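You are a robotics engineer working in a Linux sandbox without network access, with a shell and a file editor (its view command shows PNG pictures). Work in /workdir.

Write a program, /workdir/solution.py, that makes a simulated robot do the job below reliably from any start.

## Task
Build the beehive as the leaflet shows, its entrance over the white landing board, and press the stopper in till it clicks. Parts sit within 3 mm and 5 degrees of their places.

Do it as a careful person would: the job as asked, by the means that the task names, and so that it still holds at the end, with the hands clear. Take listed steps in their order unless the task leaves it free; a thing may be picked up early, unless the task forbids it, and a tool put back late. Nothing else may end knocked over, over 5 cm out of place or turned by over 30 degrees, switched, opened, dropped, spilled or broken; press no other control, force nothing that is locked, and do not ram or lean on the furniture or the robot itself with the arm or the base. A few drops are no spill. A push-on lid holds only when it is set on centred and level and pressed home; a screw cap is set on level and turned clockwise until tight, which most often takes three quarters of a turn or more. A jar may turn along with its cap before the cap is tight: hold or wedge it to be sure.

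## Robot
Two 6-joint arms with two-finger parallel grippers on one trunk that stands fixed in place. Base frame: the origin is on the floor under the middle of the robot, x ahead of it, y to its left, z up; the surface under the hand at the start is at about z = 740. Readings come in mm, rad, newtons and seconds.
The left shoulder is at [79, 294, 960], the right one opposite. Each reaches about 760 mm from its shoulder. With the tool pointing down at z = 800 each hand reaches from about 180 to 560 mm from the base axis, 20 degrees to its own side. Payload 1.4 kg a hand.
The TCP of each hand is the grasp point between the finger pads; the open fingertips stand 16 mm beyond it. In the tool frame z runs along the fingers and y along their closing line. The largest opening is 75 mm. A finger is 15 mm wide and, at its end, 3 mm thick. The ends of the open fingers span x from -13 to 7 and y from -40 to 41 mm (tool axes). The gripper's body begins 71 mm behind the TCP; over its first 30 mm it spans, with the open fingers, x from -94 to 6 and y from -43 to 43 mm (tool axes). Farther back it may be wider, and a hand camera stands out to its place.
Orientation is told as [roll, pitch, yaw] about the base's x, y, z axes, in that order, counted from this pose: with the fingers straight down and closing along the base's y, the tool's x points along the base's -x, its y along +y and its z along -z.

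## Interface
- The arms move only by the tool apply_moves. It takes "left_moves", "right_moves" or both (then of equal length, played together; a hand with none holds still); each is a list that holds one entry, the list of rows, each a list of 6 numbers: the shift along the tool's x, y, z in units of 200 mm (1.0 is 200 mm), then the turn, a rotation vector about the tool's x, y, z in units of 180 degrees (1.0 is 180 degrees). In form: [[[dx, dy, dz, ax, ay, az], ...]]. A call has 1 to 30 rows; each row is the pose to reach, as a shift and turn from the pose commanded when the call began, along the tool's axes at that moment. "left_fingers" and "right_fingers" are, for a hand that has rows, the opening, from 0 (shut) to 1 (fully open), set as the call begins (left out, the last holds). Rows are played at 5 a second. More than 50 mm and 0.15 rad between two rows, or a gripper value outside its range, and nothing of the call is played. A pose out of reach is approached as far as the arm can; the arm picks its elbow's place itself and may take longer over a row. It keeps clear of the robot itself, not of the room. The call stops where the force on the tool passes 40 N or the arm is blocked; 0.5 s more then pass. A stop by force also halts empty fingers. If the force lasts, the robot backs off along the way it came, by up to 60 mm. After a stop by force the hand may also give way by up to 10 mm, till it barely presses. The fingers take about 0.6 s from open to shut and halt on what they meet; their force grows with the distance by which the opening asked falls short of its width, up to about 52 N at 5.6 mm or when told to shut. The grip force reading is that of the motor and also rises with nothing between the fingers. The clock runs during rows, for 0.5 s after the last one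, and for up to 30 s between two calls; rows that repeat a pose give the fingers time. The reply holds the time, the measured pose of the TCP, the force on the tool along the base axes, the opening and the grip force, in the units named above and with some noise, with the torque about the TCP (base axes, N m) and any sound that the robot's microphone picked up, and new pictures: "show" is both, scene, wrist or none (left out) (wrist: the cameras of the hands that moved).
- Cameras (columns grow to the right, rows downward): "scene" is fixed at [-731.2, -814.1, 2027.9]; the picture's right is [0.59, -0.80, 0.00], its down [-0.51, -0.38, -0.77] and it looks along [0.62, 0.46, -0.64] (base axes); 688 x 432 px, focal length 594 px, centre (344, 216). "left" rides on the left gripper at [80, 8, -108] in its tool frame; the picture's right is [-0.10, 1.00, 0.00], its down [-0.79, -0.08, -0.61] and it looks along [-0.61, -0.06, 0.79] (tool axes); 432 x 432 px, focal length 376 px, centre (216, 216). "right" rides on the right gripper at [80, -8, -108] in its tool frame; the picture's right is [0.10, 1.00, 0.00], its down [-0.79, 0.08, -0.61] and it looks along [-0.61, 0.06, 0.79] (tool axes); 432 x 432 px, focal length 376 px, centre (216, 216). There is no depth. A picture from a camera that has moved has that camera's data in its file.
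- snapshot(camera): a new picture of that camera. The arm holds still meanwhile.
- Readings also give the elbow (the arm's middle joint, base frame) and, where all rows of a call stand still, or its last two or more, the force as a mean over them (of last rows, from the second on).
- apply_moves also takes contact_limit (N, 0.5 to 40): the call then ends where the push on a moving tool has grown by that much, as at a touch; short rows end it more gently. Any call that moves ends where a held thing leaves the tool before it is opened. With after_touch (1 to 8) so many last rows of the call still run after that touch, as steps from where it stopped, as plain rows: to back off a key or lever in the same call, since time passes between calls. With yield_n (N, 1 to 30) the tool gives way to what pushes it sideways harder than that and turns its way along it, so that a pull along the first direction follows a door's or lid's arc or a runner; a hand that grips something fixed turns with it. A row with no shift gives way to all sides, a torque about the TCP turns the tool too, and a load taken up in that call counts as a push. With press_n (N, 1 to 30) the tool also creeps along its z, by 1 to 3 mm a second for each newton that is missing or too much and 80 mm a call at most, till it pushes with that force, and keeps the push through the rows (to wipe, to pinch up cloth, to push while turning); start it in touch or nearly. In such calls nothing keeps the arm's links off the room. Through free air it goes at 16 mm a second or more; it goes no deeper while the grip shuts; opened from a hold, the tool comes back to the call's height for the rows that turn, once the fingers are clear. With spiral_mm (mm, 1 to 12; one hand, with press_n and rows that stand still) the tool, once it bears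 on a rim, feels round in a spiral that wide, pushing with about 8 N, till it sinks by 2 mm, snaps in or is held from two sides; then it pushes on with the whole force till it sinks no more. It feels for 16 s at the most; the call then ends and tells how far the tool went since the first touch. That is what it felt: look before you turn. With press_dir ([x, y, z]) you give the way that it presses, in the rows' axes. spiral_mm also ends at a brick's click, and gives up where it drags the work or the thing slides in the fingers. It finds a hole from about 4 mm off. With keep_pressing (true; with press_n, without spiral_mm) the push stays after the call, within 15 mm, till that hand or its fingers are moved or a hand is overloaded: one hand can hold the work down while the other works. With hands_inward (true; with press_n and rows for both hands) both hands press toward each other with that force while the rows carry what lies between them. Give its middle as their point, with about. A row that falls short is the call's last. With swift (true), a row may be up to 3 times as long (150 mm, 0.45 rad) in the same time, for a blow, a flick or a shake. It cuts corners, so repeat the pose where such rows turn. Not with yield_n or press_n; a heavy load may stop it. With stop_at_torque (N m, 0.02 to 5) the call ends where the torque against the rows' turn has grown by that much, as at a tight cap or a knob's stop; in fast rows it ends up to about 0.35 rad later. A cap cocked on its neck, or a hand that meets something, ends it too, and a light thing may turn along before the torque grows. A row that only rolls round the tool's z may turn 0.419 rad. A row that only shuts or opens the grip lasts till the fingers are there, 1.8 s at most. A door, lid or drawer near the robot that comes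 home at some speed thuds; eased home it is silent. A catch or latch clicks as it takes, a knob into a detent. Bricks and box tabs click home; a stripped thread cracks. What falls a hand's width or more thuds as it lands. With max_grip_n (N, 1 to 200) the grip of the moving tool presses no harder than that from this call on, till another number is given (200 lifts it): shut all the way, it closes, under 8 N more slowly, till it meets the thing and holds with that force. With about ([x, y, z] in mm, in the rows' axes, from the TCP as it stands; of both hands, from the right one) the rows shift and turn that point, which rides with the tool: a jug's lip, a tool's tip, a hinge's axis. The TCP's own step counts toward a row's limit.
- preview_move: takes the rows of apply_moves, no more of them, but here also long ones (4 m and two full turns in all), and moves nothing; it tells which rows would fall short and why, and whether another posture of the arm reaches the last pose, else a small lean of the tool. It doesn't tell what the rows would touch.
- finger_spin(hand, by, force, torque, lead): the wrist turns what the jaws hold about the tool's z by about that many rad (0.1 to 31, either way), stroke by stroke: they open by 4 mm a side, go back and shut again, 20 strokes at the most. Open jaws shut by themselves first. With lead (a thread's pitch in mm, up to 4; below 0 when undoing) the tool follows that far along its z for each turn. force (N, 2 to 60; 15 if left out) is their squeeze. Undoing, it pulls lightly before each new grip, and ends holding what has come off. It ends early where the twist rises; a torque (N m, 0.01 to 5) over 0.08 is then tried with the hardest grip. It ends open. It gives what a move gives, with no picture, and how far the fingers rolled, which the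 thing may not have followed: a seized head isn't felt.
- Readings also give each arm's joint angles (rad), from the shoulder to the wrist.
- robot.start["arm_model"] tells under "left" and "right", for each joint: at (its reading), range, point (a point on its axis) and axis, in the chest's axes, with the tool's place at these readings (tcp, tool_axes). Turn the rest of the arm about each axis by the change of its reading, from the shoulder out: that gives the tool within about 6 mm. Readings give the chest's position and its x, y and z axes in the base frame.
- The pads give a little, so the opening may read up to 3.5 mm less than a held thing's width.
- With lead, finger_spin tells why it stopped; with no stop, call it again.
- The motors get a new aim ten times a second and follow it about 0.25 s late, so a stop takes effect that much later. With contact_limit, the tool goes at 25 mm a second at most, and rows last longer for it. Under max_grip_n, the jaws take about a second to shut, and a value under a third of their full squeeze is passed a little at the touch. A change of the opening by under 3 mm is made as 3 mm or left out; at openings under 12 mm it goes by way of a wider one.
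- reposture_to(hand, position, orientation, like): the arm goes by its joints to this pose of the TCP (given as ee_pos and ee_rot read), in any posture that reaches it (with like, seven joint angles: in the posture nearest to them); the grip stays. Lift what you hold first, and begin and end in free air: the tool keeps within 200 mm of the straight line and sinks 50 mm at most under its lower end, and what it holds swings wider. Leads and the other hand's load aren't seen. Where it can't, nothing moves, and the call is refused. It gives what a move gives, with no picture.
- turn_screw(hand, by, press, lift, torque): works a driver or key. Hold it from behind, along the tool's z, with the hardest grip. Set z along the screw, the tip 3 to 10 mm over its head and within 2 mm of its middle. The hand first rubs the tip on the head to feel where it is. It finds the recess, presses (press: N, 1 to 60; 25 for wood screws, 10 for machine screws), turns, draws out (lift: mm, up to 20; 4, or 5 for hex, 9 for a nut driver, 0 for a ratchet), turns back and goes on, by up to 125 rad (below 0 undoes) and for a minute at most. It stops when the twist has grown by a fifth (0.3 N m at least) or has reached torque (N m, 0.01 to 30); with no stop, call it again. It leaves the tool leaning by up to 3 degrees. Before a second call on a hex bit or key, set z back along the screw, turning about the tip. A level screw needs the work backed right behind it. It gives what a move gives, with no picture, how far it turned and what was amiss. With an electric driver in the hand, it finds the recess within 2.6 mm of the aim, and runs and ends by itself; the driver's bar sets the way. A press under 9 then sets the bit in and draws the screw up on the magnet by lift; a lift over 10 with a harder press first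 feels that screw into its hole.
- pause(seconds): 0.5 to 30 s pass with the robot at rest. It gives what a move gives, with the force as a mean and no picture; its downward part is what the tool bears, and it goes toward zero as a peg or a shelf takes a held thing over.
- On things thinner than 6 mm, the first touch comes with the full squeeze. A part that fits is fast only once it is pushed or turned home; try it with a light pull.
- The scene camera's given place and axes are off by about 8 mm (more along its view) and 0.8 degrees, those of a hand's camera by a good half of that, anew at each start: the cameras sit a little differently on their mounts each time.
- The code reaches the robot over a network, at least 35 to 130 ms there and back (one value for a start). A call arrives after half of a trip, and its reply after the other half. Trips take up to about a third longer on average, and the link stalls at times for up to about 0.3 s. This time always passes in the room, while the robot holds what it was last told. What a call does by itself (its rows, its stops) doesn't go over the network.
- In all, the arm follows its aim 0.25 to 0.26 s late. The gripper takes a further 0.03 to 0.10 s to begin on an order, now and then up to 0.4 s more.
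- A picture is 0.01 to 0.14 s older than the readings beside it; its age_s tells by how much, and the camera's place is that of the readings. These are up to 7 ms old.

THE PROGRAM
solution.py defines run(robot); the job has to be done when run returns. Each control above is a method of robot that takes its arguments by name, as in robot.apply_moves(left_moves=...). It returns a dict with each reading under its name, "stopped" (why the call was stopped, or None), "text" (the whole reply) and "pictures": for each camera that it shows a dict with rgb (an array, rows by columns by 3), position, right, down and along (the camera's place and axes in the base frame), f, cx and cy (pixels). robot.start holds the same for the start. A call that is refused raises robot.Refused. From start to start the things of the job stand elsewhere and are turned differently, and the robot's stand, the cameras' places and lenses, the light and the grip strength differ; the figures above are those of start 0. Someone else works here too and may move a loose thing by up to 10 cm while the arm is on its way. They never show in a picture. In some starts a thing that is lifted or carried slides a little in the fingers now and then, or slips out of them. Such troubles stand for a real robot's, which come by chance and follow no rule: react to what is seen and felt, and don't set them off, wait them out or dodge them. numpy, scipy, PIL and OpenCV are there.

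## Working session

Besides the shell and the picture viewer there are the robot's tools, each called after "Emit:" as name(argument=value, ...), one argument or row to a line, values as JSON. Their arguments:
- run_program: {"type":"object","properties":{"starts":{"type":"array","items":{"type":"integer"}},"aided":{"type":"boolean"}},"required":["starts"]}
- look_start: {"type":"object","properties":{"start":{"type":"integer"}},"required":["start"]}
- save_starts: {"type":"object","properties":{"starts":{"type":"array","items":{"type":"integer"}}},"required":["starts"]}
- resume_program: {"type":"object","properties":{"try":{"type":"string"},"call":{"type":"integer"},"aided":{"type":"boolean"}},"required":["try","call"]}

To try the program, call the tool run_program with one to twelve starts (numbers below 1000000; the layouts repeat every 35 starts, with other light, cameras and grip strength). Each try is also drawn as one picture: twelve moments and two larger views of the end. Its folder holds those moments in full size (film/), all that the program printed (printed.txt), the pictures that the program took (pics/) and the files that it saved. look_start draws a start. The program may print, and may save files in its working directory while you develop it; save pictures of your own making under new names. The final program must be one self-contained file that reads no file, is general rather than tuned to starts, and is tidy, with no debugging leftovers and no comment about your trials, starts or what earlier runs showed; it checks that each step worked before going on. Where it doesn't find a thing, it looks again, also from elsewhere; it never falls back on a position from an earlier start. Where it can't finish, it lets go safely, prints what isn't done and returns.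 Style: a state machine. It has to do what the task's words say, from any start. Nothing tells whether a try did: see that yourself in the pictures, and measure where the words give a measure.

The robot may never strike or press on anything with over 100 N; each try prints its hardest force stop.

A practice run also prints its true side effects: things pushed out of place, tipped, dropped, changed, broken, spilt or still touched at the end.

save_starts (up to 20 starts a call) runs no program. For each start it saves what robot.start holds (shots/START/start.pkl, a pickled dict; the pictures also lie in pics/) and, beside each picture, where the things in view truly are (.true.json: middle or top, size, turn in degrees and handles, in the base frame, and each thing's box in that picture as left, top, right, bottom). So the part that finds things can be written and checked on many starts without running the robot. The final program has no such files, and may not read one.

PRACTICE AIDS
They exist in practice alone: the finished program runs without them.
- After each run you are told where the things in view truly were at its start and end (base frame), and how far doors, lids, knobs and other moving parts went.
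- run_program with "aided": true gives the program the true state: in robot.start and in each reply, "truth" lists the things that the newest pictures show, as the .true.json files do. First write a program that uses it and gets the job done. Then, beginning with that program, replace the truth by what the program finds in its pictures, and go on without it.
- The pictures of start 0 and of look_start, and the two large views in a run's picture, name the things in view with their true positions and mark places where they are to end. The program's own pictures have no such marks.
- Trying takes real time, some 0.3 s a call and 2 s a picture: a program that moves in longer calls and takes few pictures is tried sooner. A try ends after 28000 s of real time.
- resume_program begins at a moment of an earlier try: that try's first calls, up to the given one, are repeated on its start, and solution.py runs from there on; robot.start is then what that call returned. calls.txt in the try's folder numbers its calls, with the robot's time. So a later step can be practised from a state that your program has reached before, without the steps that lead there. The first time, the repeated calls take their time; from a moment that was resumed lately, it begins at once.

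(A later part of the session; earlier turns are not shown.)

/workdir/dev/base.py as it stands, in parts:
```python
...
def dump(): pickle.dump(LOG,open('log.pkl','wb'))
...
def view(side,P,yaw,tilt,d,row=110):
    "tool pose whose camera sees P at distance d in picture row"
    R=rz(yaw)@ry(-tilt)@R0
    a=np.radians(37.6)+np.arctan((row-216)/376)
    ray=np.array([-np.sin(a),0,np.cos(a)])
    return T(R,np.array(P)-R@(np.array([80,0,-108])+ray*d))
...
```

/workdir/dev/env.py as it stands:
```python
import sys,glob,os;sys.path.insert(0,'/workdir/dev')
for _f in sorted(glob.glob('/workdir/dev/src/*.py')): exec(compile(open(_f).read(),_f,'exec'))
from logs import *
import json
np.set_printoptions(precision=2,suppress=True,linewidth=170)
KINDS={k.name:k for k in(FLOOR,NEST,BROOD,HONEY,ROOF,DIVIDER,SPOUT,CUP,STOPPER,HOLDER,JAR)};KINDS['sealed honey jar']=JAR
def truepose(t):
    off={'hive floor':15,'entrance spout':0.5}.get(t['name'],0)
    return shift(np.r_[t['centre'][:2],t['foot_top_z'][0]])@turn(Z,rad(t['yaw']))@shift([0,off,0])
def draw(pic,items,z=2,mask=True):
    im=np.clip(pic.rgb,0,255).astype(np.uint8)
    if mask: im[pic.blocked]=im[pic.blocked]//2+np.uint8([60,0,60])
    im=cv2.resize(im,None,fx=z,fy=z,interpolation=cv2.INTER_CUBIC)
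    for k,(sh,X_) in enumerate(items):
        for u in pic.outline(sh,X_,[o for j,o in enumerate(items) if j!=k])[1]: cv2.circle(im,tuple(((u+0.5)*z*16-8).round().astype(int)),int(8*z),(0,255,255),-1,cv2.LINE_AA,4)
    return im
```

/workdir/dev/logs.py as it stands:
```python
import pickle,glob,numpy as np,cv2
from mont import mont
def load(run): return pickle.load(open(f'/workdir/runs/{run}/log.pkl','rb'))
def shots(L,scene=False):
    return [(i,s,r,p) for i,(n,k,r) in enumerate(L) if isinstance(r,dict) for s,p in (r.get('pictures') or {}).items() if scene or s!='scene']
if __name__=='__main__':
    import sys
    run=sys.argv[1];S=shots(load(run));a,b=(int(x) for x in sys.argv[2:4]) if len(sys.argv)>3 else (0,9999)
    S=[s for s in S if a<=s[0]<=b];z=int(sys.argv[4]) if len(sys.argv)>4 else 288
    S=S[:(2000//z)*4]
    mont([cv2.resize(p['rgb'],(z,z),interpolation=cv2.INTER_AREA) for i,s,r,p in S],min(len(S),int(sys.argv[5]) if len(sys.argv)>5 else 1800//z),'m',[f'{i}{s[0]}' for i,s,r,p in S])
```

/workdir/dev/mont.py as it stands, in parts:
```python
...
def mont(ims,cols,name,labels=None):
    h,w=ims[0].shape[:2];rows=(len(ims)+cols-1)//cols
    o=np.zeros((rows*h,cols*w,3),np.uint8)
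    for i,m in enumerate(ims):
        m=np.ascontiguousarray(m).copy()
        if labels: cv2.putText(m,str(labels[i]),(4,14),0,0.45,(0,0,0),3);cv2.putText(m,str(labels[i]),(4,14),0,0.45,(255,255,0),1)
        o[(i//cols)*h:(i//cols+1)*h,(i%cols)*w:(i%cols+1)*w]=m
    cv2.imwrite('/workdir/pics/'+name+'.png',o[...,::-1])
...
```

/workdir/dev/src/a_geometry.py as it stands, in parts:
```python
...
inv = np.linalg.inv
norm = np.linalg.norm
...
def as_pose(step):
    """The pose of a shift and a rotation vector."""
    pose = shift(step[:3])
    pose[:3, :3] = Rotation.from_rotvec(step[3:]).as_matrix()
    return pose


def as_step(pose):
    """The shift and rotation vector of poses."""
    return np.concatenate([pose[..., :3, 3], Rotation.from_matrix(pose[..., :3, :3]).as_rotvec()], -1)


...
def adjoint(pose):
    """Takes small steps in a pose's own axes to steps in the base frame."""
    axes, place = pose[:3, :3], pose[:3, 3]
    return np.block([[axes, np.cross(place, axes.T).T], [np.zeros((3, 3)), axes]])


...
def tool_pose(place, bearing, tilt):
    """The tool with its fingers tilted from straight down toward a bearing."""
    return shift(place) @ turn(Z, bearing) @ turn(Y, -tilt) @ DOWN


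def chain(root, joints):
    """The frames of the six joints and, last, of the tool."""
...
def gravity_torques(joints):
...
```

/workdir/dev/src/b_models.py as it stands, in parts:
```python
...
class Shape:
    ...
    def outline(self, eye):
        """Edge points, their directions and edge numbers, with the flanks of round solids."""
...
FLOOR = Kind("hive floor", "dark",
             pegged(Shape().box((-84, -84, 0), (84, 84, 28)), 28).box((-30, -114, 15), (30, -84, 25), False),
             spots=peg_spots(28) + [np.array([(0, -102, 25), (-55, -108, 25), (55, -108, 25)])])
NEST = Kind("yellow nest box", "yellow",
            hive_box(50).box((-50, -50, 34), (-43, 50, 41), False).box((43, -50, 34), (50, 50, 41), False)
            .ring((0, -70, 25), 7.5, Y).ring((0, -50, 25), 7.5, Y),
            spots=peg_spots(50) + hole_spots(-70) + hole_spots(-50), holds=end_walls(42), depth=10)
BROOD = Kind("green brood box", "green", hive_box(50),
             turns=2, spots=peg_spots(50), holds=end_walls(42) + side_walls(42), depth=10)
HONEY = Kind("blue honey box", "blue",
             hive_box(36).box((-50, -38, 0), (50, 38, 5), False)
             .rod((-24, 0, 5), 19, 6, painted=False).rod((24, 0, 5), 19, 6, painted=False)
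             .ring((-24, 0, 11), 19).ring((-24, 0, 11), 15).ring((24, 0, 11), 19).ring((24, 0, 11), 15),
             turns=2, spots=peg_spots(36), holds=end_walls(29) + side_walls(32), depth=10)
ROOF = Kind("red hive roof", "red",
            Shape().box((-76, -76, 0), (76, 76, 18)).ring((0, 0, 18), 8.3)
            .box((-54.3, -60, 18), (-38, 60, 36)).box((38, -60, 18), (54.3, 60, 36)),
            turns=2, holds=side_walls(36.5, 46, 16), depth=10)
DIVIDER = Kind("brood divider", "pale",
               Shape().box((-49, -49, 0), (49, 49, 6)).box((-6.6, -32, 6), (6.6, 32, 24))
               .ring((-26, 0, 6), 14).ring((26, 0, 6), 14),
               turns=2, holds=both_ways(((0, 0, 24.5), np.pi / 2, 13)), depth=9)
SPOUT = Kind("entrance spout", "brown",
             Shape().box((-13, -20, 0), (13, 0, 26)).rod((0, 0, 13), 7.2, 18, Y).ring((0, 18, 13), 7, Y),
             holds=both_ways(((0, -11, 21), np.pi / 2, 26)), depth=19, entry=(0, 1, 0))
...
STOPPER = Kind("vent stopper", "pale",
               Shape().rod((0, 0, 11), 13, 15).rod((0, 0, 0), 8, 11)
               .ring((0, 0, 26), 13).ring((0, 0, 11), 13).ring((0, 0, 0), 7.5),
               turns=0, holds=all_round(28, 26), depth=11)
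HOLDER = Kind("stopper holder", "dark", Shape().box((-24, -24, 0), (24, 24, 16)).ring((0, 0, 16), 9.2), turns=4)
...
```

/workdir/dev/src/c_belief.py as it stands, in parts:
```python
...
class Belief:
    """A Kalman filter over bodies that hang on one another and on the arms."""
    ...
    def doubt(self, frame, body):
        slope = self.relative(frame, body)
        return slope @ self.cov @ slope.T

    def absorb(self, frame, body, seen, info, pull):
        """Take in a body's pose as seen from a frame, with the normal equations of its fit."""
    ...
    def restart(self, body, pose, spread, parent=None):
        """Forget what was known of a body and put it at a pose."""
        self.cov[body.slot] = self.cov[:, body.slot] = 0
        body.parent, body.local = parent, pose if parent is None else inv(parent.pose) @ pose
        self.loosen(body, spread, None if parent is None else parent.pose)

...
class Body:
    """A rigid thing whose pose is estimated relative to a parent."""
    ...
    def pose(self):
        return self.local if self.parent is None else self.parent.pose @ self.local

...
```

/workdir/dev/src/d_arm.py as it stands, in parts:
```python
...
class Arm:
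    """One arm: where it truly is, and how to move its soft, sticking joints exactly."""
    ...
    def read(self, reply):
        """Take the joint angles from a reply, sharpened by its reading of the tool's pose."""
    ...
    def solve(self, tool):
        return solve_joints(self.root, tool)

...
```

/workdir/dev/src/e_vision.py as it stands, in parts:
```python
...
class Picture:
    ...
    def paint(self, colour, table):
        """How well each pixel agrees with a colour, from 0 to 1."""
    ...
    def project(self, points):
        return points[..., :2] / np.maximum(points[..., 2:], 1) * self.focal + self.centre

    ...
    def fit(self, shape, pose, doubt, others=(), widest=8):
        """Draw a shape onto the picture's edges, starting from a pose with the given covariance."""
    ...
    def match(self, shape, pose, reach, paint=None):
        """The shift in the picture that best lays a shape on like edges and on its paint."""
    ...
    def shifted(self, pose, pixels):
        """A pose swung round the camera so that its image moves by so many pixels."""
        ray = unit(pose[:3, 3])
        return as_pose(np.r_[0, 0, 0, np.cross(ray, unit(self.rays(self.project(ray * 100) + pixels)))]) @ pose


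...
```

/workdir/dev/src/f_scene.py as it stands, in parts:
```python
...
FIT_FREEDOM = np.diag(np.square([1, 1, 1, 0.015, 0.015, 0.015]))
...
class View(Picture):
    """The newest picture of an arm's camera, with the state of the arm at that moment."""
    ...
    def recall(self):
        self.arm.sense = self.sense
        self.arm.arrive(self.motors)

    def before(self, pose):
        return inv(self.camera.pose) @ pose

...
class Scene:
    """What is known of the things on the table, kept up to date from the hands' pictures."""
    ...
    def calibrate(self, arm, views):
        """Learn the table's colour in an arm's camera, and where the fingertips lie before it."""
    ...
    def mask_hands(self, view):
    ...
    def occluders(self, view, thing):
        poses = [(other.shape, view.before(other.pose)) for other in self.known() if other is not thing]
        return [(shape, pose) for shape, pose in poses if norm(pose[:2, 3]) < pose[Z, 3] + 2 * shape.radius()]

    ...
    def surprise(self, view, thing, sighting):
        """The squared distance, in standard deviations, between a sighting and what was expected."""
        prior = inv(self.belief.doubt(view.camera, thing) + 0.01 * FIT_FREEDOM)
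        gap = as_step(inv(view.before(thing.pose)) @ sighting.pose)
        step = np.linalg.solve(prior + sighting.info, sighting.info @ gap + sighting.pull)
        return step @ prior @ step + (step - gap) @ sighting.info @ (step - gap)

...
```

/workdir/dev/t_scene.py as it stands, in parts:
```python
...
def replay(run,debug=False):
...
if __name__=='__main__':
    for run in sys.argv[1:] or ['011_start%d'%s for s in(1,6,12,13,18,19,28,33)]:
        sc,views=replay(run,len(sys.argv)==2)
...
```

Emit:
run_program(
  starts=[9],
  aided=true,
)

```text
start 9: the program ran to its end; ended at 44 s after 40 calls; force stops 0; side effects: none; picture: runs/013_start9/film.png
truly, at the start (base frame, mm): hive floor middle [432.0, 128.0, 759.0], turned -87.0 degrees; yellow nest box middle [362.0, 342.0, 770.0], turned 94.0 degrees; entrance spout middle [256.0, -285.0, 753.0], turned 157.0 degrees; brood divider middle [331.0, -32.0, 752.0], turned 92.0 degrees; green brood box middle [579.0, 333.0, 770.0], turned -98.0 degrees; blue honey box middle [462.0, 544.0, 763.0], turned -72.0 degrees; feeder cup middle [560.0, -292.0, 753.0], turned -3.0 degrees; feeder cup middle [490.0, -392.0, 753.0], turned 97.0 degrees; red hive roof middle [548.0, -114.0, 758.0], turned -93.0 degrees; vent stopper middle [410.0, -138.0, 753.0], turned 166.0 degrees; stopper holder middle [470.0, -295.0, 748.0], turned -90.0 degrees
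truly, at the end (base frame, mm): hive floor middle [432.0, 128.0, 759.0], turned -87.0 degrees; yellow nest box middle [362.0, 342.0, 770.0], turned 94.0 degrees; entrance spout middle [256.0, -285.0, 753.0], turned 157.0 degrees; brood divider middle [331.0, -32.0, 752.0], turned 92.0 degrees; green brood box middle [579.0, 333.0, 770.0], turned -98.0 degrees; blue honey box middle [462.0, 544.0, 763.0], turned -72.0 degrees; feeder cup middle [560.0, -292.0, 753.0], turned -3.0 degrees; feeder cup middle [490.0, -392.0, 753.0], turned 97.0 degrees; red hive roof middle [548.0, -114.0, 758.0], turned -93.0 degrees; vent stopper middle [410.0, -138.0, 753.0], turned 166.0 degrees; stopper holder middle [470.0, -295.0, 748.0], turned -90.0 degrees
(array([ 300.02, -480.74,  800.78]), array([-0.34,  2.7 ,  0.35,  0.93, -1.89, -2.5 ]), [4.3, -1.2, -0.1]) [-0.85 -0.81 -2.62  2.88 -2.85 -3.23] [ 0.17 -2.86 -0.87 -0.36  1.31  1.85]
real 33 cpu 0 sim 44.3 calls 41 pics 3 began 18:57:20
```

```bash
cd /workdir; cat $(ls -d runs/* | tail -1)/out.txt | sed 's/array//g; s/  */ /g' | cut -c1-330
```

```text
right hand would fall short: row 22, 23, 24, 25, 26, 27, 28, 29 (row 22: the arm would meet the robot's body; short by 9.0 mm and 0.0 rad; no clear posture reaches the last pose from here) dict_keys(['stopped', 'text', 'right hand would fall short', 'truth', 'pictures'])
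-100 765 0 0 (np.float64(171.0), "the arm would meet the robot's body")
-100 765 0.9 0 (np.float64(217.0), "the arm would meet the robot's body")
-100 765 0 -20 (np.float64(161.0), "the arm would meet the robot's body")
-100 765 0 15 (np.float64(295.0), "the arm would meet the robot's body")
-100 765 0.9 30 (np.float64(257.0), "the arm would meet the robot's body")
-100 765 1.57 0 (np.float64(228.0), "the arm would meet the robot's body")
-200 765 1.57 0 (np.float64(228.0), "the arm would meet the robot's body")
-200 765 0 0 (np.float64(188.0), "the arm would meet the robot's body")
-200 800 0 0 (np.float64(171.0), "the arm would meet the robot's body")
-200 815 0 0 (np.float64(171.0), "the arm would meet the robot's body")
-200 830 0 0 (np.float64(171.0), "the arm would meet the robot's body")
-100 740 0 0 (np.float64(262.0), "the arm would meet the robot's body")
0 765 0.9 0 (np.float64(217.0), "the arm would meet the robot's body")
0 765 1.57 15 (np.float64(228.0), "the arm would meet the robot's body")
-470 765 -0.5 0 (np.float64(151.0), "the arm would meet the robot's body")
-520 765 -0.5 0 None
-100 985 0 0 None
0 985 0.5 0 (np.float64(355.0), 'joint 4 at its end (1 is at the shoulder)')
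-100 765 2.4 0 (np.float64(275.0), "the arm would meet the robot's body")
-60 765 1.57 30 (np.float64(228.0), "the arm would meet the robot's body")
(([ 301.28, -481.43, 801.49]), ([ 1.55, 3.04, -5.82, 3.81, -3.88, 1.54]), [0.8, -1.1, 0.8]) [-1.52 -3. 4.18 -2.7 3.46 -1.06]
 STOP call 26 stopped in row 8 (right hand): the force on the tool changed by as much as was asked; the commanded pose now lies on the row's line, as far along as the tool got
False (([ 298.24, -479.6 , 756.44]), ([0., 0., 0., 0., 0., 0.]), [1.5, 0.3, 1.3]) ['clock: 15.8', "right joints allow a turn about the tool's z of: [2.269, -1.92]", "stopped in row 8 (right hand): the force on the tool changed by as much as was asked; the commanded pose now lies on the row's line, as far along as the tool got"]
(([ 297.85, -479.31, 756.21]), ([ 0.01, -0.06, 1.66, -0.81, 0.01, -0.01]), [1.0, 0.0, 0.9])
(([ 297.85, -479.31, 756.21]), ([ 0.01, -0.06, 1.66, -0.81, 0.01, -0.01]), [1.1, 0.2, 0.7])
(([ 301.07, -480.92, 798.7 ]), ([ -3.2 , 18.42, 6.97, -15.63, -2.09, 8.12]), [0.5, -0.1, -2.7]) [-2.2 3.23 0.15 -8.32 3.05 -0.95] [-1.52 -4.94 4.09 2.3 3.46 -1.06]
(([ 296.98, -477.44, 799.09]), ([ 0.05, 1.33, 7.88, -3.15, 0.63, -0.34]), [-1.6, 1.2, -0.2]) [-1.46 -3.61 11.97 -0.85 4.08 -1.4 ] [-0.35 -2.05 -5.49 2.98 0.19 0.06]
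(([ 300.04, -479.68, 799.27]), ([-1.12, 3.52, 6.75, -5.46, 3.57, -2.38]), [2.1, -1.6, -0.8]) [-1.47 1.46 1.26 -2.49 3.75 -2.33] [ 0.83 -3.22 -6.5 4.97 -2.82 1.92]
True (([ 300.02, -481.17, 753.93]), ([ -1.76, -78.27, -5.4 , 73.82, 6.87, -4.32]), [-3.4, 2.4, 20.8]) ['clock: 29.2', "right joints allow a turn about the tool's z of: [2.269, -1.92]"]
(([ 299.77, -481.34, 754.01]), ([ -2.73, -78.21, -5.81, 74.91, 7.15, -3.41]), [-3.8, 2.2, 19.7])
(([ 302.86, -480.6 , 795.71]), ([ 0.42, 11.2 , 14.86, -13.81, -2.91, 7.79]), [2.0, -2.3, -3.4]) [ 2.37 13.78 -2.1 -16.85 3.28 1.71] [ 0.83 6.51 -4.7 -2.92 -2.82 1.92]
(([ 299.42, -480.24, 796.9 ]), ([-0.64, 2.13, 6.94, -5.15, -0.53, -1.09]), [-0.4, 0.0, -1.1]) [ 0.19 8.63 2.24 -8.07 -3.34 0.82] [ 0.68 -0.4 -6.49 3.53 -0.14 1.26]
(([ 299.57, -478.32, 798.61]), ([ 1.78, 1.59, 12.02, -7.88, 1.52, -4.61]), [-1.6, -0.7, -0.7]) [ 2.46 1.19 5.53 -4.35 1.38 -3.35] [ -1.29 -1.35 -10.91 7.01 -1.24 3.94]
clock: 37.2
left_ee_pos: [266.7, 455.7, 962.9]
left_ee_rot: [0.009, 0.01, 0.005]
left_ft_force: [0.1, -0.4, 0.5]
left_ft_torque: [-0.03, -0.01, -0.01]
left_grip_width: 75.2
left_finger_force: 0.0
left_joint angles: [-0.55, 0.094, 0.0, 1.796, 1.255, 1.583, -0.543]
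left_elbow: [97.9, 323.0, 1223.1]
right_ee_pos: [299.4, -478.9, 798.4]
right_ee_rot: [0.002, 0.002, -0.503]
right_ft_force: [0.1, 0.2, 0 (([ 299.42, -478.8 , 798.39]), ([ 0.8 , 1.62, 5.79, -5.75, 1.49, -3.42]), [0.1, 0.2, 0.2])
(([ 298.45, -479.29, 798.98]), ([ 0.19, 1.49, 3.87, -0.38, -2.27, 0.26]), [-1.0, -0.1, -0.6]) [ 0.19 1.49 3.87 -0.38 -2.27 0.26] [-0.15 -1.19 -3.1 0.3 1.82 -0.21]
(([ 300.48, -479.5 , 799.11]), ([ 0.6 , 4.09, 2.94, -2.36, 1.66, 0.85]), [-0.1, 0.4, 0.0]) [ 0.45 2.9 -0.16 -2.05 3.48 0.64] [-0.51 -3.51 -2.97 1.94 -0.97 -0.73]
(([ 300.02, -480.74, 800.78]), ([-0.34, 2.7 , 0.35, 0.93, -1.89, -2.5 ]), [4.3, -1.2, -0.1]) [-0.85 -0.81 -2.62 2.88 -2.85 -3.23] [ 0.17 -2.86 -0.87 -0.36 1.31 1.85]
real 33 cpu 0 sim 44.3 calls 41 pics 3 began 18:57:20
```

```bash
cd /workdir/dev; cat > t_y.py <<'EOF'
from t_scene import *
import env
ims=[]
_ab=Belief.absorb
cur={}
_tr=Scene.track
def track(self,view,thing):
    cur['v']=view;return _tr(self,view,thing)
Scene.track=track
_su=Scene.surprise
def su(self,view,thing,s):
    x=_su(self,view,thing,s)
    if x>25 and thing.known and s.quality>.5:
        print(thing.kind.name,view.arm.side,view.arm.pose[:3,3],round(x),'q %.2f'%s.quality,as_step(inv(view.before(thing.pose))@s.pose)*[1,1,1,57,57,57],np.sqrt(np.diag(self.belief.doubt(view.camera,thing)))*[1,1,1,57,57,57])
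        im=draw(view,[(thing.shape,s.pose)],z=2);c=np.int32(np.clip(view.project(s.pose[:3,3]),110,322)*2);ims.append(cv2.resize(im[c[1]-220:c[1]+220,c[0]-220:c[0]+220],(400,400)))
    return x
Scene.surprise=su
for s in (1,6,12,19,28): sc,views=replay('011_start%d'%s)
mont(ims[:15],5,'m')
EOF
OMP_NUM_THREADS=1 python3 t_y.py | cut -c1-210
```

```text
blue honey box left [210.72 522.07 992.35] 68 q 0.78 [ 3.51 -0.79 -1.21  2.   -0.96  0.23] [1.95 2.05 1.38 0.27 0.23 0.23]
011_start1 8s flo(-2,7,1°) yello:LOST gre(-5,9,0°) blu(1,17,1°) roo(2,6,1°) leaf [711. 171. 872.] -91 | [([734.0, 161.0, 873.0], -91.0)] jar(32,8,-0°) jar(49,95,-0°) hol(6,3,1°) div(1,3,1°) spo(2,10,1°) cup(7,6
hive floor left [ 343.79  344.88 1010.  ] 103 q 0.59 [ -5.66  18.59 -13.32   3.64   0.6    0.18] [11.36  8.82  1.76  0.32  0.23  1.66]
green brood box left [ 345.53  346.76 1018.24] 545 q 0.89 [16.44 -1.05 21.15  0.09 -3.    0.41] [1.71 1.89 1.05 0.21 0.2  0.26]
hive floor left [207.73 344.36 991.69] 88 q 0.60 [  5.71   4.49 -11.95   0.27  -0.26   2.31] [2.   2.35 1.74 0.33 0.23 0.27]
hive floor right [231.58 -63.66 990.52] 38 q 0.74 [ 0.09 11.11  6.57 -0.22 -1.04 -1.91] [6.63 6.11 1.89 0.29 0.29 0.99]
green brood box right [229.38 -63.47 988.92] 53 q 0.84 [23.54  1.11  1.48  0.92 -0.07 -2.78] [6.02 5.97 0.96 0.18 0.18 0.8 ]
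brood divider left [226.95 136.02 993.14] 30 q 0.89 [-7.69  1.63  5.07 -1.46  0.18  1.89] [5.25 3.46 1.68 0.36 0.27 0.68]
011_start6 20s flo(7,18,2°) yello:LOST gre(-1,22,2°) blu(-43,18,4°) roo(13,17,2°) leaf [751. 132. 872.] -84 | [] seale:LOST seale:LOST hol(19,14,2°) div(2,11,4°) spo(18,9,2°) cup(17,11,-0°) cup(18,16,-0°) sto(2
011_start12 10s flo(-2,7,1°) yello:LOST gre(-7,7,1°) blu(-10,9,1°) roo(2,4,1°) leaf [699. 139. 872.] -88 | [([724.0, 132.0, 873.0], -89.0)] jar(29,4,0°) jar(48,94,-0°) hol(6,1,1°) div(-1,3,1°) spo(2,4,-1°) cup(
011_start19 15s flo(4,-21,-3°)? yel(20,-15,-4°)? gre(18,-27,-4°) blu(35,-18,-4°) roo(-10,-27,-4°) leaf [652.  43. 872.] -98 | [([670.0, 81.0, 873.0], -95.0)] jar(8,40,0°) seale:LOST hol(-23,-23,-4°) div(-18,-15
011_start28 10s flo(-6,-4,-2°) yello:LOST gre(1,-10,-2°) blu(7,-6,-2°) roo(-9,-13,-2°) leaf [691.  20. 872.] -96 | [([725.0, 96.0, 873.0], -95.0)] jar(8,65,0°) jar(-4,-24,0°) hol(-15,-11,-2°) div(-10,-5,-2°) sp
```

View /workdir/pics/m.png

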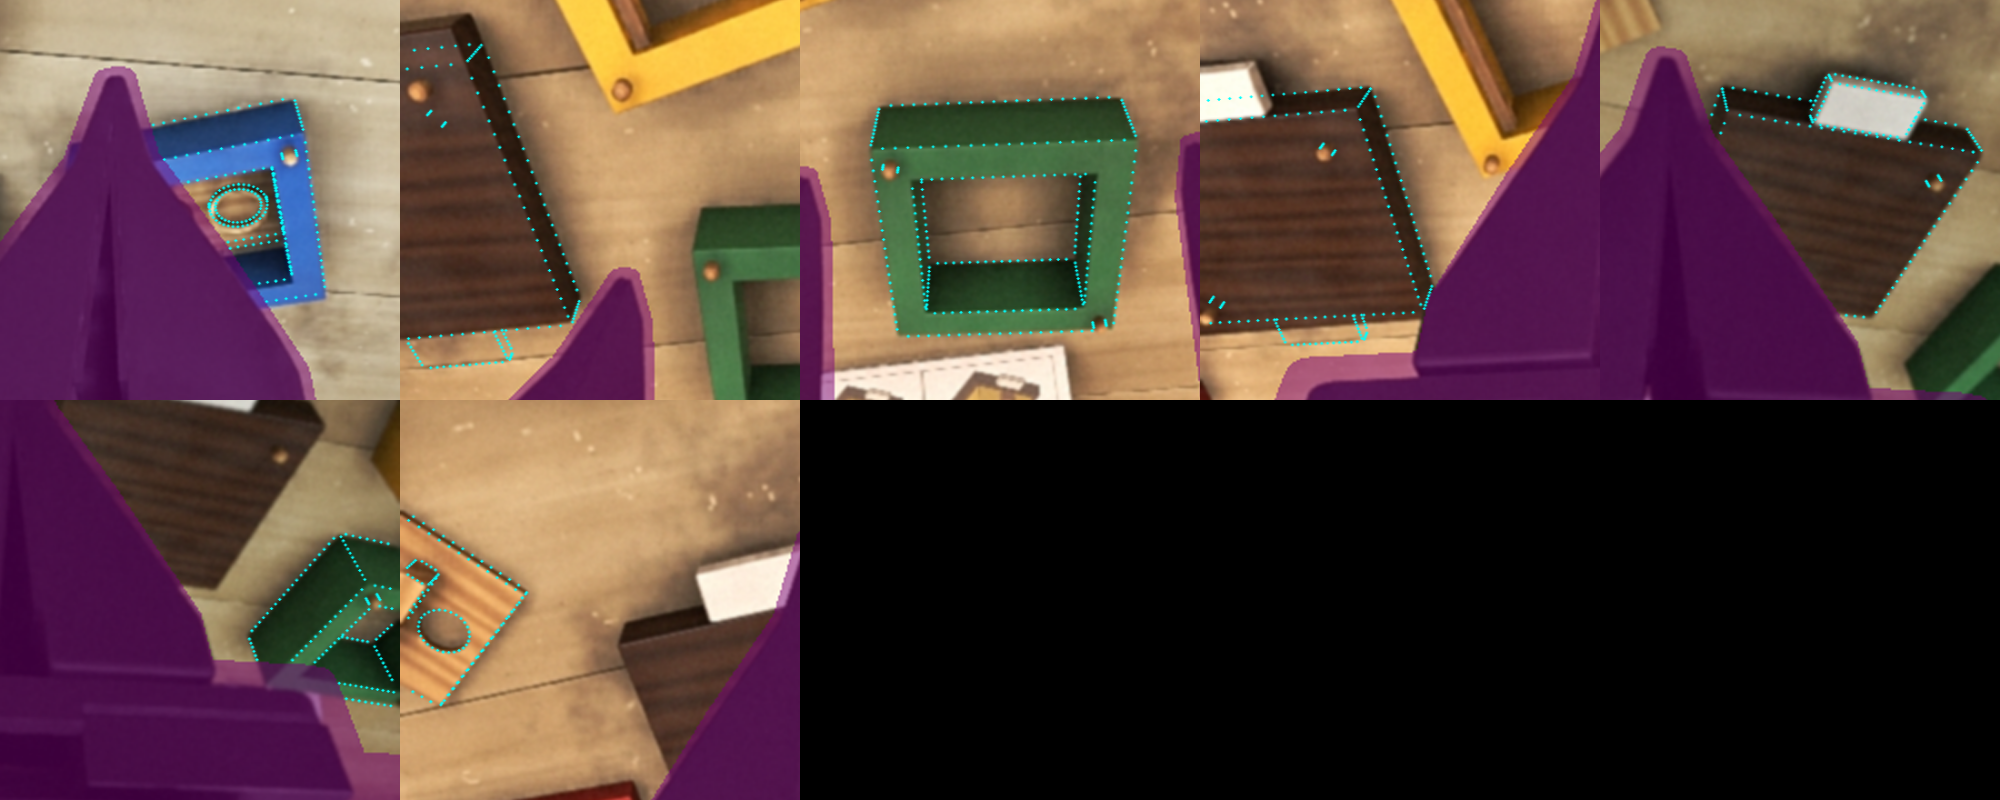

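```bash
cd /workdir/dev; cat > t_cal.py <<'EOF'
from env import *
import env
class R: pass
def getviews(run):
    L=load(run);r=R();r.start=L[0][2];sc=Scene(r);views=[];truth={}
    for n,k,rep in L:
        for t in rep.get('truth') or []:
            l=truth.setdefault(t['name'],[])
            if not any(norm(np.subtract(t['centre'],u['centre']))<3 for u in l): l.append(t)
        if n=='start': continue
        for a in sc.arms:
            if a.side+'_moves' in k:
                m=a.motors;a.read(rep);a.sense=np.sign(a.motors-m)
                if a.side in (rep.get('pictures') or {}): views.append(View(a))
    return sc,views,truth
rng=np.random.default_rng(0)
for run in sys.argv[1:]:
    sc,views,truth=getviews(run)
    for a in sc.arms: sc.calibrate(a,[v for v in views if v.arm is a])
    for v in views: v.recall();sc.mask_hands(v)
    ths=[t for t in sc.things if t.kind in(FLOOR,NEST,BROOD,HONEY,ROOF,HOLDER,DIVIDER)]
    for t in ths: sc.belief.restart(t,truepose(truth[t.kind.name][0]),[.4,.4,.1,.001,.001,.006]);t.known=True
    for a in sc.arms:
        best=(0,)
        for v in views:
            if v.arm is not a: continue
            v.recall()
            for t in ths[1:5]:
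                P=v.before(t.pose);n=len(v.outline(t.shape,P,[])[0])
                if n<0.7*len(v.outline(t.shape,P)[0]): continue
                D=sc.belief.doubt(v.camera,t);paint=v.paint(t.kind.colour,sc.table_tint[a])
                for k in range(12):
                    Q=P@as_pose(rng.multivariate_normal(np.zeros(6),D));Q=v.shifted(Q,v.match(t.shape,Q,110,paint)[0])
                    s=v.fit(t.shape,Q,D+FIT_FREEDOM);s=v.fit(t.shape,s.pose,D+FIT_FREEDOM,widest=4)
                    m=s.quality*min(s.count/200,1)
                    if m>best[0]: best=(m,v,t,s)
        m,v,t,s=best;v.recall();su=sc.surprise(v,t,s);sc.belief.absorb(v.camera,t,s.pose,s.info,s.pull);v.verdicts[t]=True;sus=[]
        for v2 in sorted(views,key=lambda w:norm(w.motors-v.motors)):
            if v2.arm is a:
                v2.recall()
                for t2 in ths:
                    if not v2.verdicts.get(t2):
                        P=v2.before(t2.pose);D=sc.belief.doubt(v2.camera,t2);s2=v2.fit(t2.shape,P,4*D+FIT_FREEDOM,sc.occluders(v2,t2),6)
                        if s2.quality>0.62 and s2.count>40:
                            x=sc.surprise(v2,t2,s2);sus.append('%s%d/%d'%(t2.kind.name[:2],x,s2.quality*100))
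                            if x<40: sc.belief.absorb(v2.camera,t2,s2.pose,s2.info,s2.pull)
        nom=inv(Arm(a.robot,a.side,Belief()).camera.local)
        print(run[4:],a.side[0],'first',t.kind.name[:3],'%.2f'%m,round(su),'off',(a.errors[0]*1000).round(),'flex',(a.errors[1,1:5]*1000).round(1),'mount',(as_step(a.camera.local@nom)*[1,1,1,1000,1000,1000]).round());print('      ',' '.join(sus))
EOF
export OMP_NUM_THREADS=1; python3 t_cal.py 011_start{1,6,12,13} > /tmp/a & python3 t_cal.py 011_start{18,19,28,33} > /tmp/b; wait; cat /tmp/a /tmp/b | sed 's/  */ /g;s/\. / /g'
```

```text
start1 l first gre 0.90 4 off [ -5 7 -19 35 0 -27.] flex [ 0.2 -0.4 10.3 1.1] mount [-4 3 9 3 4 -4.]
 hi3/98 bl5/86 hi8/81 ye15/80 gr6/93 bl3/82 gr9/86 bl3/83 ye9/86 gr6/86 bl10/87
start1 r first red 0.76 1 off [ 2 -11 3 -8 -6 7.] flex [ 0.2 0 10.8 0.7] mount [ 4 4 -1 -3 -18 1.]
 br6/85 re4/75 st0/92 hi10/82 gr2/92 re39/74 st18/73 br33/81 hi5/83 re13/75 st3/81 re16/85 st9/78 st2/85
start6 l first blu 0.89 32 off [-43 65 -76 111 23 36.] flex [ 0 -1.3 1.7 -0.8] mount [-6 -6 6 12 12 1.]
 ye6/88 gr3/83 hi6/74 ye45/76
start6 r first red 0.75 3 off [-20 -53 31 -46 21 8.] flex [ 0.9 0.7 3.2 -0.9] mount [ 1 -1 0 1 -16 3.]
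 st11/89 hi5/83 re28/68 st1/80 br2/83 gr79/67 re34/72 st38/72
start12 l first gre 0.89 3 off [ 13 4 -29 42 -25 -6.] flex [ 0.4 -0.6 8.1 3.3] mount [-6 1 15 10 -8 -5.]
 ye1/91 bl10/84 gr5/84 bl10/80 hi11/69 ye11/81 gr7/85 bl8/85 br7/88 hi11/72 gr5/87 bl4/94 hi16/81 re19/73 hi30/76 ye6/88 re4/72 br0/83
start12 r first red 0.84 1 off [ -7 -10 -11 5 13 5.] flex [ 1.5 -0.3 1.4 0.7] mount [ -1 -2 5 -3 -13 6.]
 st19/94 re7/81 hi5/88 re32/77 st10/87 hi13/77 re9/76 st1/81 br5/93 re7/90 st8/86
start13 l first gre 0.91 17 off [ 2 49 -49 63 -30 -11.] flex [-1.6 -0.8 10.2 0.5] mount [ 7 -3 -1 -2 24 2.]
 hi3/92 ye7/84 bl12/88 hi2/89 ye28/79 bl6/81
start13 r first red 0.89 1 off [-12 -15 10 -23 24 34.] flex [0.7 0 8.3 0.6] mount [ 3 1 1 9 -8 1.]
 st5/87 hi16/83 re23/87 st1/83 br8/85 hi18/69 gr15/94 re39/84 re4/83 st8/92 hi11/85 gr8/94 re50/85 br35/90 re19/81 st7/89 br17/90
start18 l first gre 0.88 1 off [-12 6 -3 -6 23 -4.] flex [-0.5 -0.5 12.7 1.3] mount [ 5 1 5 8 -8 7.]
 hi15/89 bl10/87 hi13/83 ye7/78 gr7/88 bl9/86 gr5/91 bl11/87 hi13/88 gr8/96 re44/75 ye1/89 gr5/88 bl11/87 hi15/85 ye5/98 gr7/94 re37/74 br8/80
start18 r first red 0.76 1 off [-8 -9 -9 1 12 32.] flex [ 1.1 -0.2 3.9 0.6] mount [ 1 -2 2 4 -8 -1.]
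 st2/94 hi5/86 re12/73 re15/83 st3/98 hi13/80 gr3/95 re12/74 br22/76 re3/76 st5/91
start19 l first gre 0.88 6 off [ 5 -59 15 -35 -11 -37.] flex [1.3 0.6 3.6 0.2] mount [ -0 -2 -1 1 -14 1.]
 hi10/88 ye8/81 gr8/90 bl17/84
start19 r first red 0.77 14 off [-32 37 -45 83 -35 31.] flex [ 0.4 -0.8 -0.2 0.1] mount [1 0 0 3 6 0.]
 hi22/67 gr4/91 br19/81
start28 l first gre 0.88 10 off [-19 27 -28 34 62 61.] flex [-1.5 -0.8 14.1 1.4] mount [ -4 6 -4 -9 -17 -3.]
 ye3/83 bl2/92 hi5/83 ye15/83 bl3/79 ye0/93 gr3/93 bl11/82 gr9/92 re9/78 ye3/85 gr1/93 bl4/86 hi6/81 ye15/83 gr6/87 re20/72 br6/89
start28 r first red 0.89 15 off [-24 48 -58 85 10 -35.] flex [-0.1 -1 0.3 -0.5] mount [ 1 2 13 3 8 1.]
 st6/92 re15/82
start33 l first gre 0.87 1 off [-1 5 -5 2 -0 -3.] flex [-0.7 -0.4 12.4 2.8] mount [ 4 4 -1 -1 -11 2.]
 bl15/85 hi9/88 ye6/76 gr9/94 bl18/83 bl5/84 hi2/96 gr7/89 re15/78 gr8/86 bl15/88 hi11/88 ye12/87 gr11/86 re11/79 br30/88
start33 r first red 0.89 16 off [-12 43 -41 61 -8 -21.] flex [-1 -0.8 12 1.3] mount [ 2 -9 4 1 23 6.]
 st7/89 re16/83 st9/85 br12/92 hi8/63
```

```bash
cd /workdir/dev; python3 - <<'EOF'
s=open('t_cal.py').read()
s=s.replace("rng=np.random.default_rng(0)","rng=np.random.default_rng(0);env.OFFSET_SPREAD=[0.05]*6;import pickle;OUT={}")
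s=s.replace("""s2=v2.fit(t2.shape,P,4*D+FIT_FREEDOM,sc.occluders(v2,t2),6)
""","""oc=sc.occluders(v2,t2);s2=v2.fit(t2.shape,P,4*D+FIT_FREEDOM,oc,6)
                        if s2.count>60 and s2.quality<.75:
                            Q=v2.shifted(P,v2.match(t2.shape,P,50,v2.paint(t2.kind.colour,sc.table_tint[a]))[0]);s3=v2.fit(t2.shape,Q,4*D+FIT_FREEDOM,oc,8)
                            if s3.quality>s2.quality: s2=s3
""")
s=s.replace("if x<40:","if x<70:").replace("s2.quality>0.62","s2.quality>0.68")
s=s.replace("        nom=inv(","        e=[a.errors[0]+a.errors[1]*gravity_torques(q)  for q in [a.solve(tool_pose([x,300*a.hand,z],0,0)) for x,z in((330,965),(330,800),(430,800))]];dp=[(chain(a.root,q+d)[-1]-chain(a.root,q)[-1])[:3,3].round() for q,d in zip([a.solve(tool_pose([x,300*a.hand,z],0,0)) for x,z in((330,965),(330,800),(430,800))],e)]\n        nom=inv(")
s=s.replace("""'first',t.kind.name[:3],'%.2f'%m,round(su),""","").replace(""";print('      ',' '.join(sus))""","").replace("[1,1,1,1000,1000,1000]).round())","[1,1,1,1000,1000,1000]).round(),*dp,len(sus),np.median([int(x[2:].split('/')[0]) for x in sus]))")
open('t_cal.py','w').write(s)
EOF
export OMP_NUM_THREADS=1; python3 t_cal.py 011_start{1,6,12,13,18,19} > /tmp/a & python3 t_cal.py 011_start{28,33} > /tmp/b; wait; cat /tmp/a /tmp/b | sed 's/  */ /g;s/\. / /g;s/\.\]/]/g;s/\[ /[/g'
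```

```text
start1 l off [-10 37 -40 59 19 -16] flex [-1.8 -0.7 16.8 3.2] mount [-6 3 11 6 -21 -0] [-3 1 6] [-1 1 3] [-1 0 4] 18 8.5
start1 r off [3 -12 4 -10 -6 5] flex [0.2 -0 10.6 0.6] mount [4 4 -1 -3 -19 1] [1 -0 1] [2 -0 1] [2 -0 2] 14 6.5
start6 l off [-50 59 -56 90 28 43] flex [-2.5 -0.5 9.7 2.3] mount [-8 -6 9 27 24 5] [-7 -10 6] [-5 -11 3] [-6 -15 3] 19 124.0
start6 r off [-6 -38 44 -68 26 -1] flex [0.7 0.2 5.7 -0.5] mount [5 -1 -5 10 -17 4] [5 3 -4] [4 3 -1] [5 2 0] 16 20.5
start12 l off [14 4 -31 42 -25 -7] flex [0.4 -0.4 8 3.3] mount [-6 1 15 10 -9 -5] [-2 -0 7] [2 -0 5] [0 1 5] 18 7.5
start12 r off [-9 -10 -11 4 15 6] flex [1.4 -0.3 0.1 0.7] mount [-0 -2 5 -1 -13 7] [2 -0 3] [4 -0 2] [3 -1 1] 12 7.0
start13 l off [10 64 -96 145 -21 -13] flex [-2.5 -1 13.7 2.6] mount [-0 -3 9 0 -15 4] [-9 -0 16] [-2 -0 11] [-5 1 12] 19 30.0
start13 r off [-5 -8 10 -24 16 30] flex [0 -0 10.9 0.8] mount [3 0 0 3 -13 3] [3 -0 -1] [3 -0 -1] [3 -1 -0] 17 10.0
start18 l off [-12 7 -3 -6 24 -3] flex [-0.3 -0.6 12.8 0.6] mount [5 1 5 8 -9 8] [3 1 0] [3 1 -0] [3 -0 -0] 19 9.0
start18 r off [-8 -9 -9 1 12 32] flex [1.1 -0.2 3.5 0.6] mount [1 -2 2 4 -8 -1] [2 -1 3] [4 -1 2] [3 -2 1] 11 6.0
start19 l off [10 -86 45 -91 -27 -55] flex [4.1 0.7 -1 0.8] mount [3 -2 -7 -10 22 -3] [9 1 2] [12 1 4] [12 2 4] 14 58.5
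start19 r off [1 63 -93 134 -19 -6] flex [-2.5 -0.9 5.8 6.3] mount [-6 1 9 1 5 0] [-7 -3 15] [-0 -3 10] [-4 -2 11] 14 20.5
start28 l off [-19 28 -30 35 62 63] flex [-1.6 -0.6 14 1.4] mount [-4 7 -4 -8 -17 -2] [0 2 4] [2 2 2] [2 0 3] 18 5.0
start28 r off [-23 45 -70 115 15 -35] flex [-1.7 -0.8 9.8 4.7] mount [-5 2 22 3 -2 3] [-8 -2 13] [-3 -2 8] [-6 -4 9] 11 19.0
start33 l off [-1 5 -6 2 -0 -3] flex [-0.7 -0.3 12.4 2.8] mount [4 4 -1 -1 -11 2] [1 -0 2] [2 -0 1] [3 -0 2] 16 10.5
start33 r off [-16 47 -69 112 10 -16] flex [-1.8 -0.7 13.5 4.4] mount [-2 -8 11 14 -7 11] [-8 -2 12] [-3 -2 8] [-6 -4 8] 13 16.0
```

```bash
cd /workdir/dev; cat > t_cam.py <<'EOF'
exec(open('t_cal.py').read().split("rng=np")[0])
import pickle
rng=np.random.default_rng(0)
for run in sys.argv[1:]:
    sc,views,truth=getviews(run);out=[]
    for a in sc.arms:
        sc.table_tint[a]=np.median([v.tint[:150] for v in views if v.arm is a],axis=(0,1,2))
    for v in views: v.recall();sc.mask_hands(v)
    kinds=[k for k in (FLOOR,NEST,BROOD,HONEY,ROOF,HOLDER,DIVIDER,SPOUT,STOPPER) if k.name in truth]
    for v in views:
        v.recall();a=v.arm;C0=v.camera.pose.copy();T0=a.pose.copy();M=inv(T0)@C0;best=(0,)
        paints={k:v.paint(k.colour,sc.table_tint[a]) for k in kinds}
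        P={k:truepose(truth[k.name][0]) for k in kinds}
        vis={k:len(v.outline(k.shape,inv(C0)@P[k],[])[0]) for k in kinds};order=[k for k in sorted(kinds,key=lambda k:-vis[k]) if vis[k]>25]
        for trial in range(10 if order else 0):
            B=Belief();tool=Body(B,None,T0@as_pose(rng.normal(size=6)*[3,3,3,.04,.05,.04]*(trial>0)),[12,12,12,.06,.06,.06]);cam=Body(B,tool,M,[0]*6)
            bs={k:Body(B,None,P[k],[.4,.4,.1,.001,.001,.006]) for k in order};tot=0;used=[]
            for i,k in enumerate(order[trial%2:]+order[:trial%2]):
                Q=inv(cam.pose)@bs[k].pose;D=B.doubt(cam,bs[k]);oc=[(o.shape,inv(cam.pose)@P[o]) for o in order if o is not k]
                if not used: Q=v.shifted(Q,v.match(k.shape,Q,70,paints[k])[0]);Q=v.fit(k.shape,Q,D+FIT_FREEDOM).pose;oc=[]
                s=v.fit(k.shape,Q,D+FIT_FREEDOM,oc,6)
                if s.quality>.65 and s.count>25: B.absorb(cam,bs[k],s.pose,s.info,s.pull);used.append(k)
            for k in used:
                s=v.fit(k.shape,inv(cam.pose)@bs[k].pose,FIT_FREEDOM*1e-4,[(o.shape,inv(cam.pose)@P[o]) for o in order if o is not k],1.5);tot+=s.count*max(s.quality-.4,0)
            if tot>best[0]: best=(tot,cam.pose.copy(),B.doubt(None,cam),len(used))
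        if best[0]>35: out.append(dict(side=a.side,motors=v.motors,sense=v.sense,T=T0,M=M,C=best[1],cov=best[2],score=best[0],n=best[3],root=a.root,rgb=None))
    pickle.dump(out,open(f'/tmp/cam_{run}.pkl','wb'))
EOF
export OMP_NUM_THREADS=1; python3 t_cam.py 011_start{1,6,12,13} 009_start{0,2,4,7} & python3 t_cam.py 011_start{18,19,28,33} 009_start{11,16,21,26}; wait
cat > t_cam2.py <<'EOF'
from env import *
import pickle
for run in ['011_start6','011_start13','011_start19']:
    for o in pickle.load(open(f'/tmp/cam_{run}.pkl','rb')):
        E=as_step(inv(o['T'])@o['C']@inv(o['M']));A=adjoint(o['M']);sd=np.sqrt(np.diag(A@o['cov']@A.T))
        print(run[4:],o['side'][0],o['T'][:3,3].round(),o['motors'].round(1),'err',(E*[1,1,1,1000,1000,1000]).round(),'sd',(sd*[1,1,1,1000,1000,1000]).round(),round(o['score']),o['n'])
EOF
python3 t_cam2.py | sed 's/  */ /g;s/\. / /g;s/\.\]/]/g;s/\[ /[/g'
```

```text
start6 l [233 109 985] [-0.7 0.1 0.1 -0.2 -0 0.6] err [-12 13 2 -74 75 11] sd [0 1 1 1 2 1] 271 5
start6 l [355 110 1006] [-0.5 0.3 -0.3 -0.2 0.1 0.4] err [-5 7 5 -56 91 22] sd [1 1 1 2 3 2] 157 3
start6 l [369 339 1003] [0.1 0.2 -0.1 -0.3 -0 -0.1] err [-3 -8 6 0 116 14] sd [1 1 1 3 3 2] 209 3
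start6 l [234 340 983] [0.2 -0.1 0.4 -0.2 0 -0.2] err [-5 -10 3 6 98 19] sd [1 1 1 2 3 2] 186 3
start6 l [219 524 987] [0.9 0.1 0.1 -0.2 -0 -0.7] err [-9 -26 2 56 103 14] sd [1 1 1 2 2 2] 244 3
start6 l [318 537 1005] [0.7 0.4 -0.3 -0.2 -0.1 -0.6] err [-8 -22 5 50 111 2] sd [1 1 1 2 3 2] 243 2
start6 r [225 -431 986] [-0.5 -0.1 0.3 -0.2 -0 0.6] err [5 -7 -7 27 -74 15] sd [1 2 2 5 4 2] 113 3
start6 r [365 -428 1006] [-0.4 0.3 -0.2 -0.2 0.1 0.4] err [2 -3 -11 22 -68 15] sd [2 2 2 8 9 2] 97 3
start6 r [371 -251 1006] [0.1 0.2 -0.1 -0.3 -0 -0.1] err [0 3 -6 -21 -62 15] sd [1 1 1 4 4 3] 163 2
start6 r [233 -252 984] [0.2 -0.1 0.4 -0.2 0 -0.2] err [-1 2 2 -33 -69 12] sd [1 1 1 2 3 1] 192 5
start6 r [224 -78 984] [0.8 0.2 0.1 -0.2 0 -0.7] err [4 10 3 -43 -49 11] sd [0 1 1 1 2 1] 207 4
start6 r [329 -71 1005] [0.7 0.4 -0.3 -0.2 -0.1 -0.6] err [6 10 -3 -42 -49 13] sd [1 1 1 2 3 2] 180 3
start13 l [236 110 983] [-0.7 0.1 0.1 -0.2 -0 0.6] err [5 9 -7 -41 69 4] sd [0 1 1 1 2 1] 282 4
start13 l [353 108 1003] [-0.6 0.3 -0.3 -0.2 0.1 0.4] err [9 7 -5 -24 81 17] sd [1 1 1 2 3 1] 198 4
start13 l [370 340 1004] [0.1 0.2 -0.1 -0.3 -0 -0.1] err [8 -7 -5 29 77 8] sd [1 1 0 2 2 1] 374 4
start13 l [234 340 984] [0.2 -0.1 0.4 -0.2 0 -0.2] err [6 -7 -7 42 63 11] sd [1 1 1 2 2 2] 280 3
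start13 l [215 522 985] [0.9 0.1 0.1 -0.2 0 -0.7] err [4 -19 -8 73 37 14] sd [1 1 1 3 3 3] 149 2
start13 l [321 542 1006] [0.7 0.4 -0.3 -0.2 -0.1 -0.6] err [5 -13 -7 70 57 -5] sd [1 1 1 3 3 3] 244 2
start13 r [224 -430 986] [-0.5 -0.1 0.3 -0.2 -0 0.5] err [1 -4 1 -1 -40 -16] sd [1 1 1 3 3 2] 241 3
start13 r [369 -432 1007] [-0.4 0.3 -0.2 -0.2 0.1 0.4] err [2 0 -3 11 -30 -13] sd [2 2 1 6 7 3] 130 3
start13 r [369 -250 1006] [0.2 0.2 -0.1 -0.2 -0 -0.2] err [-0 0 -0 -19 -20 -17] sd [1 1 1 3 4 2] 261 4
start13 r [235 -252 983] [0.2 -0.1 0.4 -0.2 0 -0.2] err [-1 1 2 -18 -33 -19] sd [1 1 1 2 3 2] 250 5
start13 r [222 -79 984] [0.8 0.2 0.1 -0.2 0 -0.7] err [2 5 2 -20 -18 -17] sd [0 1 1 1 2 1] 286 4
start13 r [332 -68 1005] [0.7 0.4 -0.3 -0.2 -0.1 -0.6] err [3 4 -0 -24 -17 -22] sd [1 1 1 2 3 1] 232 3
start19 l [234 112 984] [-0.7 0.1 0.1 -0.2 -0 0.6] err [5 -16 -5 68 -60 33] sd [0 1 1 1 2 1] 297 5
start19 l [346 108 1006] [-0.6 0.3 -0.3 -0.2 0.1 0.5] err [3 -14 -8 60 -63 30] sd [1 1 1 2 3 1] 161 3
start19 l [369 340 1005] [0.1 0.2 -0.1 -0.3 -0 -0.1] err [-3 -3 -11 -8 -80 37] sd [1 1 1 4 4 6] 122 1
start19 l [235 341 985] [0.2 -0.1 0.4 -0.2 0 -0.2] err [-3 -0 -5 2 -90 32] sd [1 1 0 2 2 1] 328 4
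start19 l [216 522 985] [0.9 0.1 0.1 -0.2 0 -0.7] err [3 15 -6 -47 -87 31] sd [1 1 1 3 4 2] 229 3
start19 l [318 540 1005] [0.7 0.4 -0.3 -0.2 -0.1 -0.6] err [-3 11 -9 -45 -65 42] sd [3 2 1 8 10 7] 79 1
start19 r [225 -430 986] [-0.5 -0.1 0.3 -0.2 -0 0.5] err [0 10 -5 -36 82 0] sd [1 1 1 4 3 2] 196 3
start19 r [373 -431 1005] [-0.4 0.3 -0.2 -0.2 0.1 0.4] err [4 11 -4 -8 86 9] sd [2 2 1 7 9 3] 102 3
start19 r [370 -251 1003] [0.1 0.2 -0.1 -0.3 -0 -0.1] err [2 -5 -2 21 90 -2] sd [1 1 1 3 5 2] 134 2
start19 r [233 -250 985] [0.2 -0.1 0.4 -0.2 0 -0.2] err [-2 -7 -5 35 83 1] sd [1 1 1 2 4 2] 237 6
start19 r [224 -76 987] [0.8 0.2 0.1 -0.2 0 -0.7] err [-4 -17 -4 75 48 3] sd [1 1 1 1 2 1] 225 5
start19 r [331 -71 1006] [0.7 0.4 -0.3 -0.2 -0.1 -0.6] err [-2 -13 -3 62 70 -11] sd [1 1 1 4 5 3] 123 2
```

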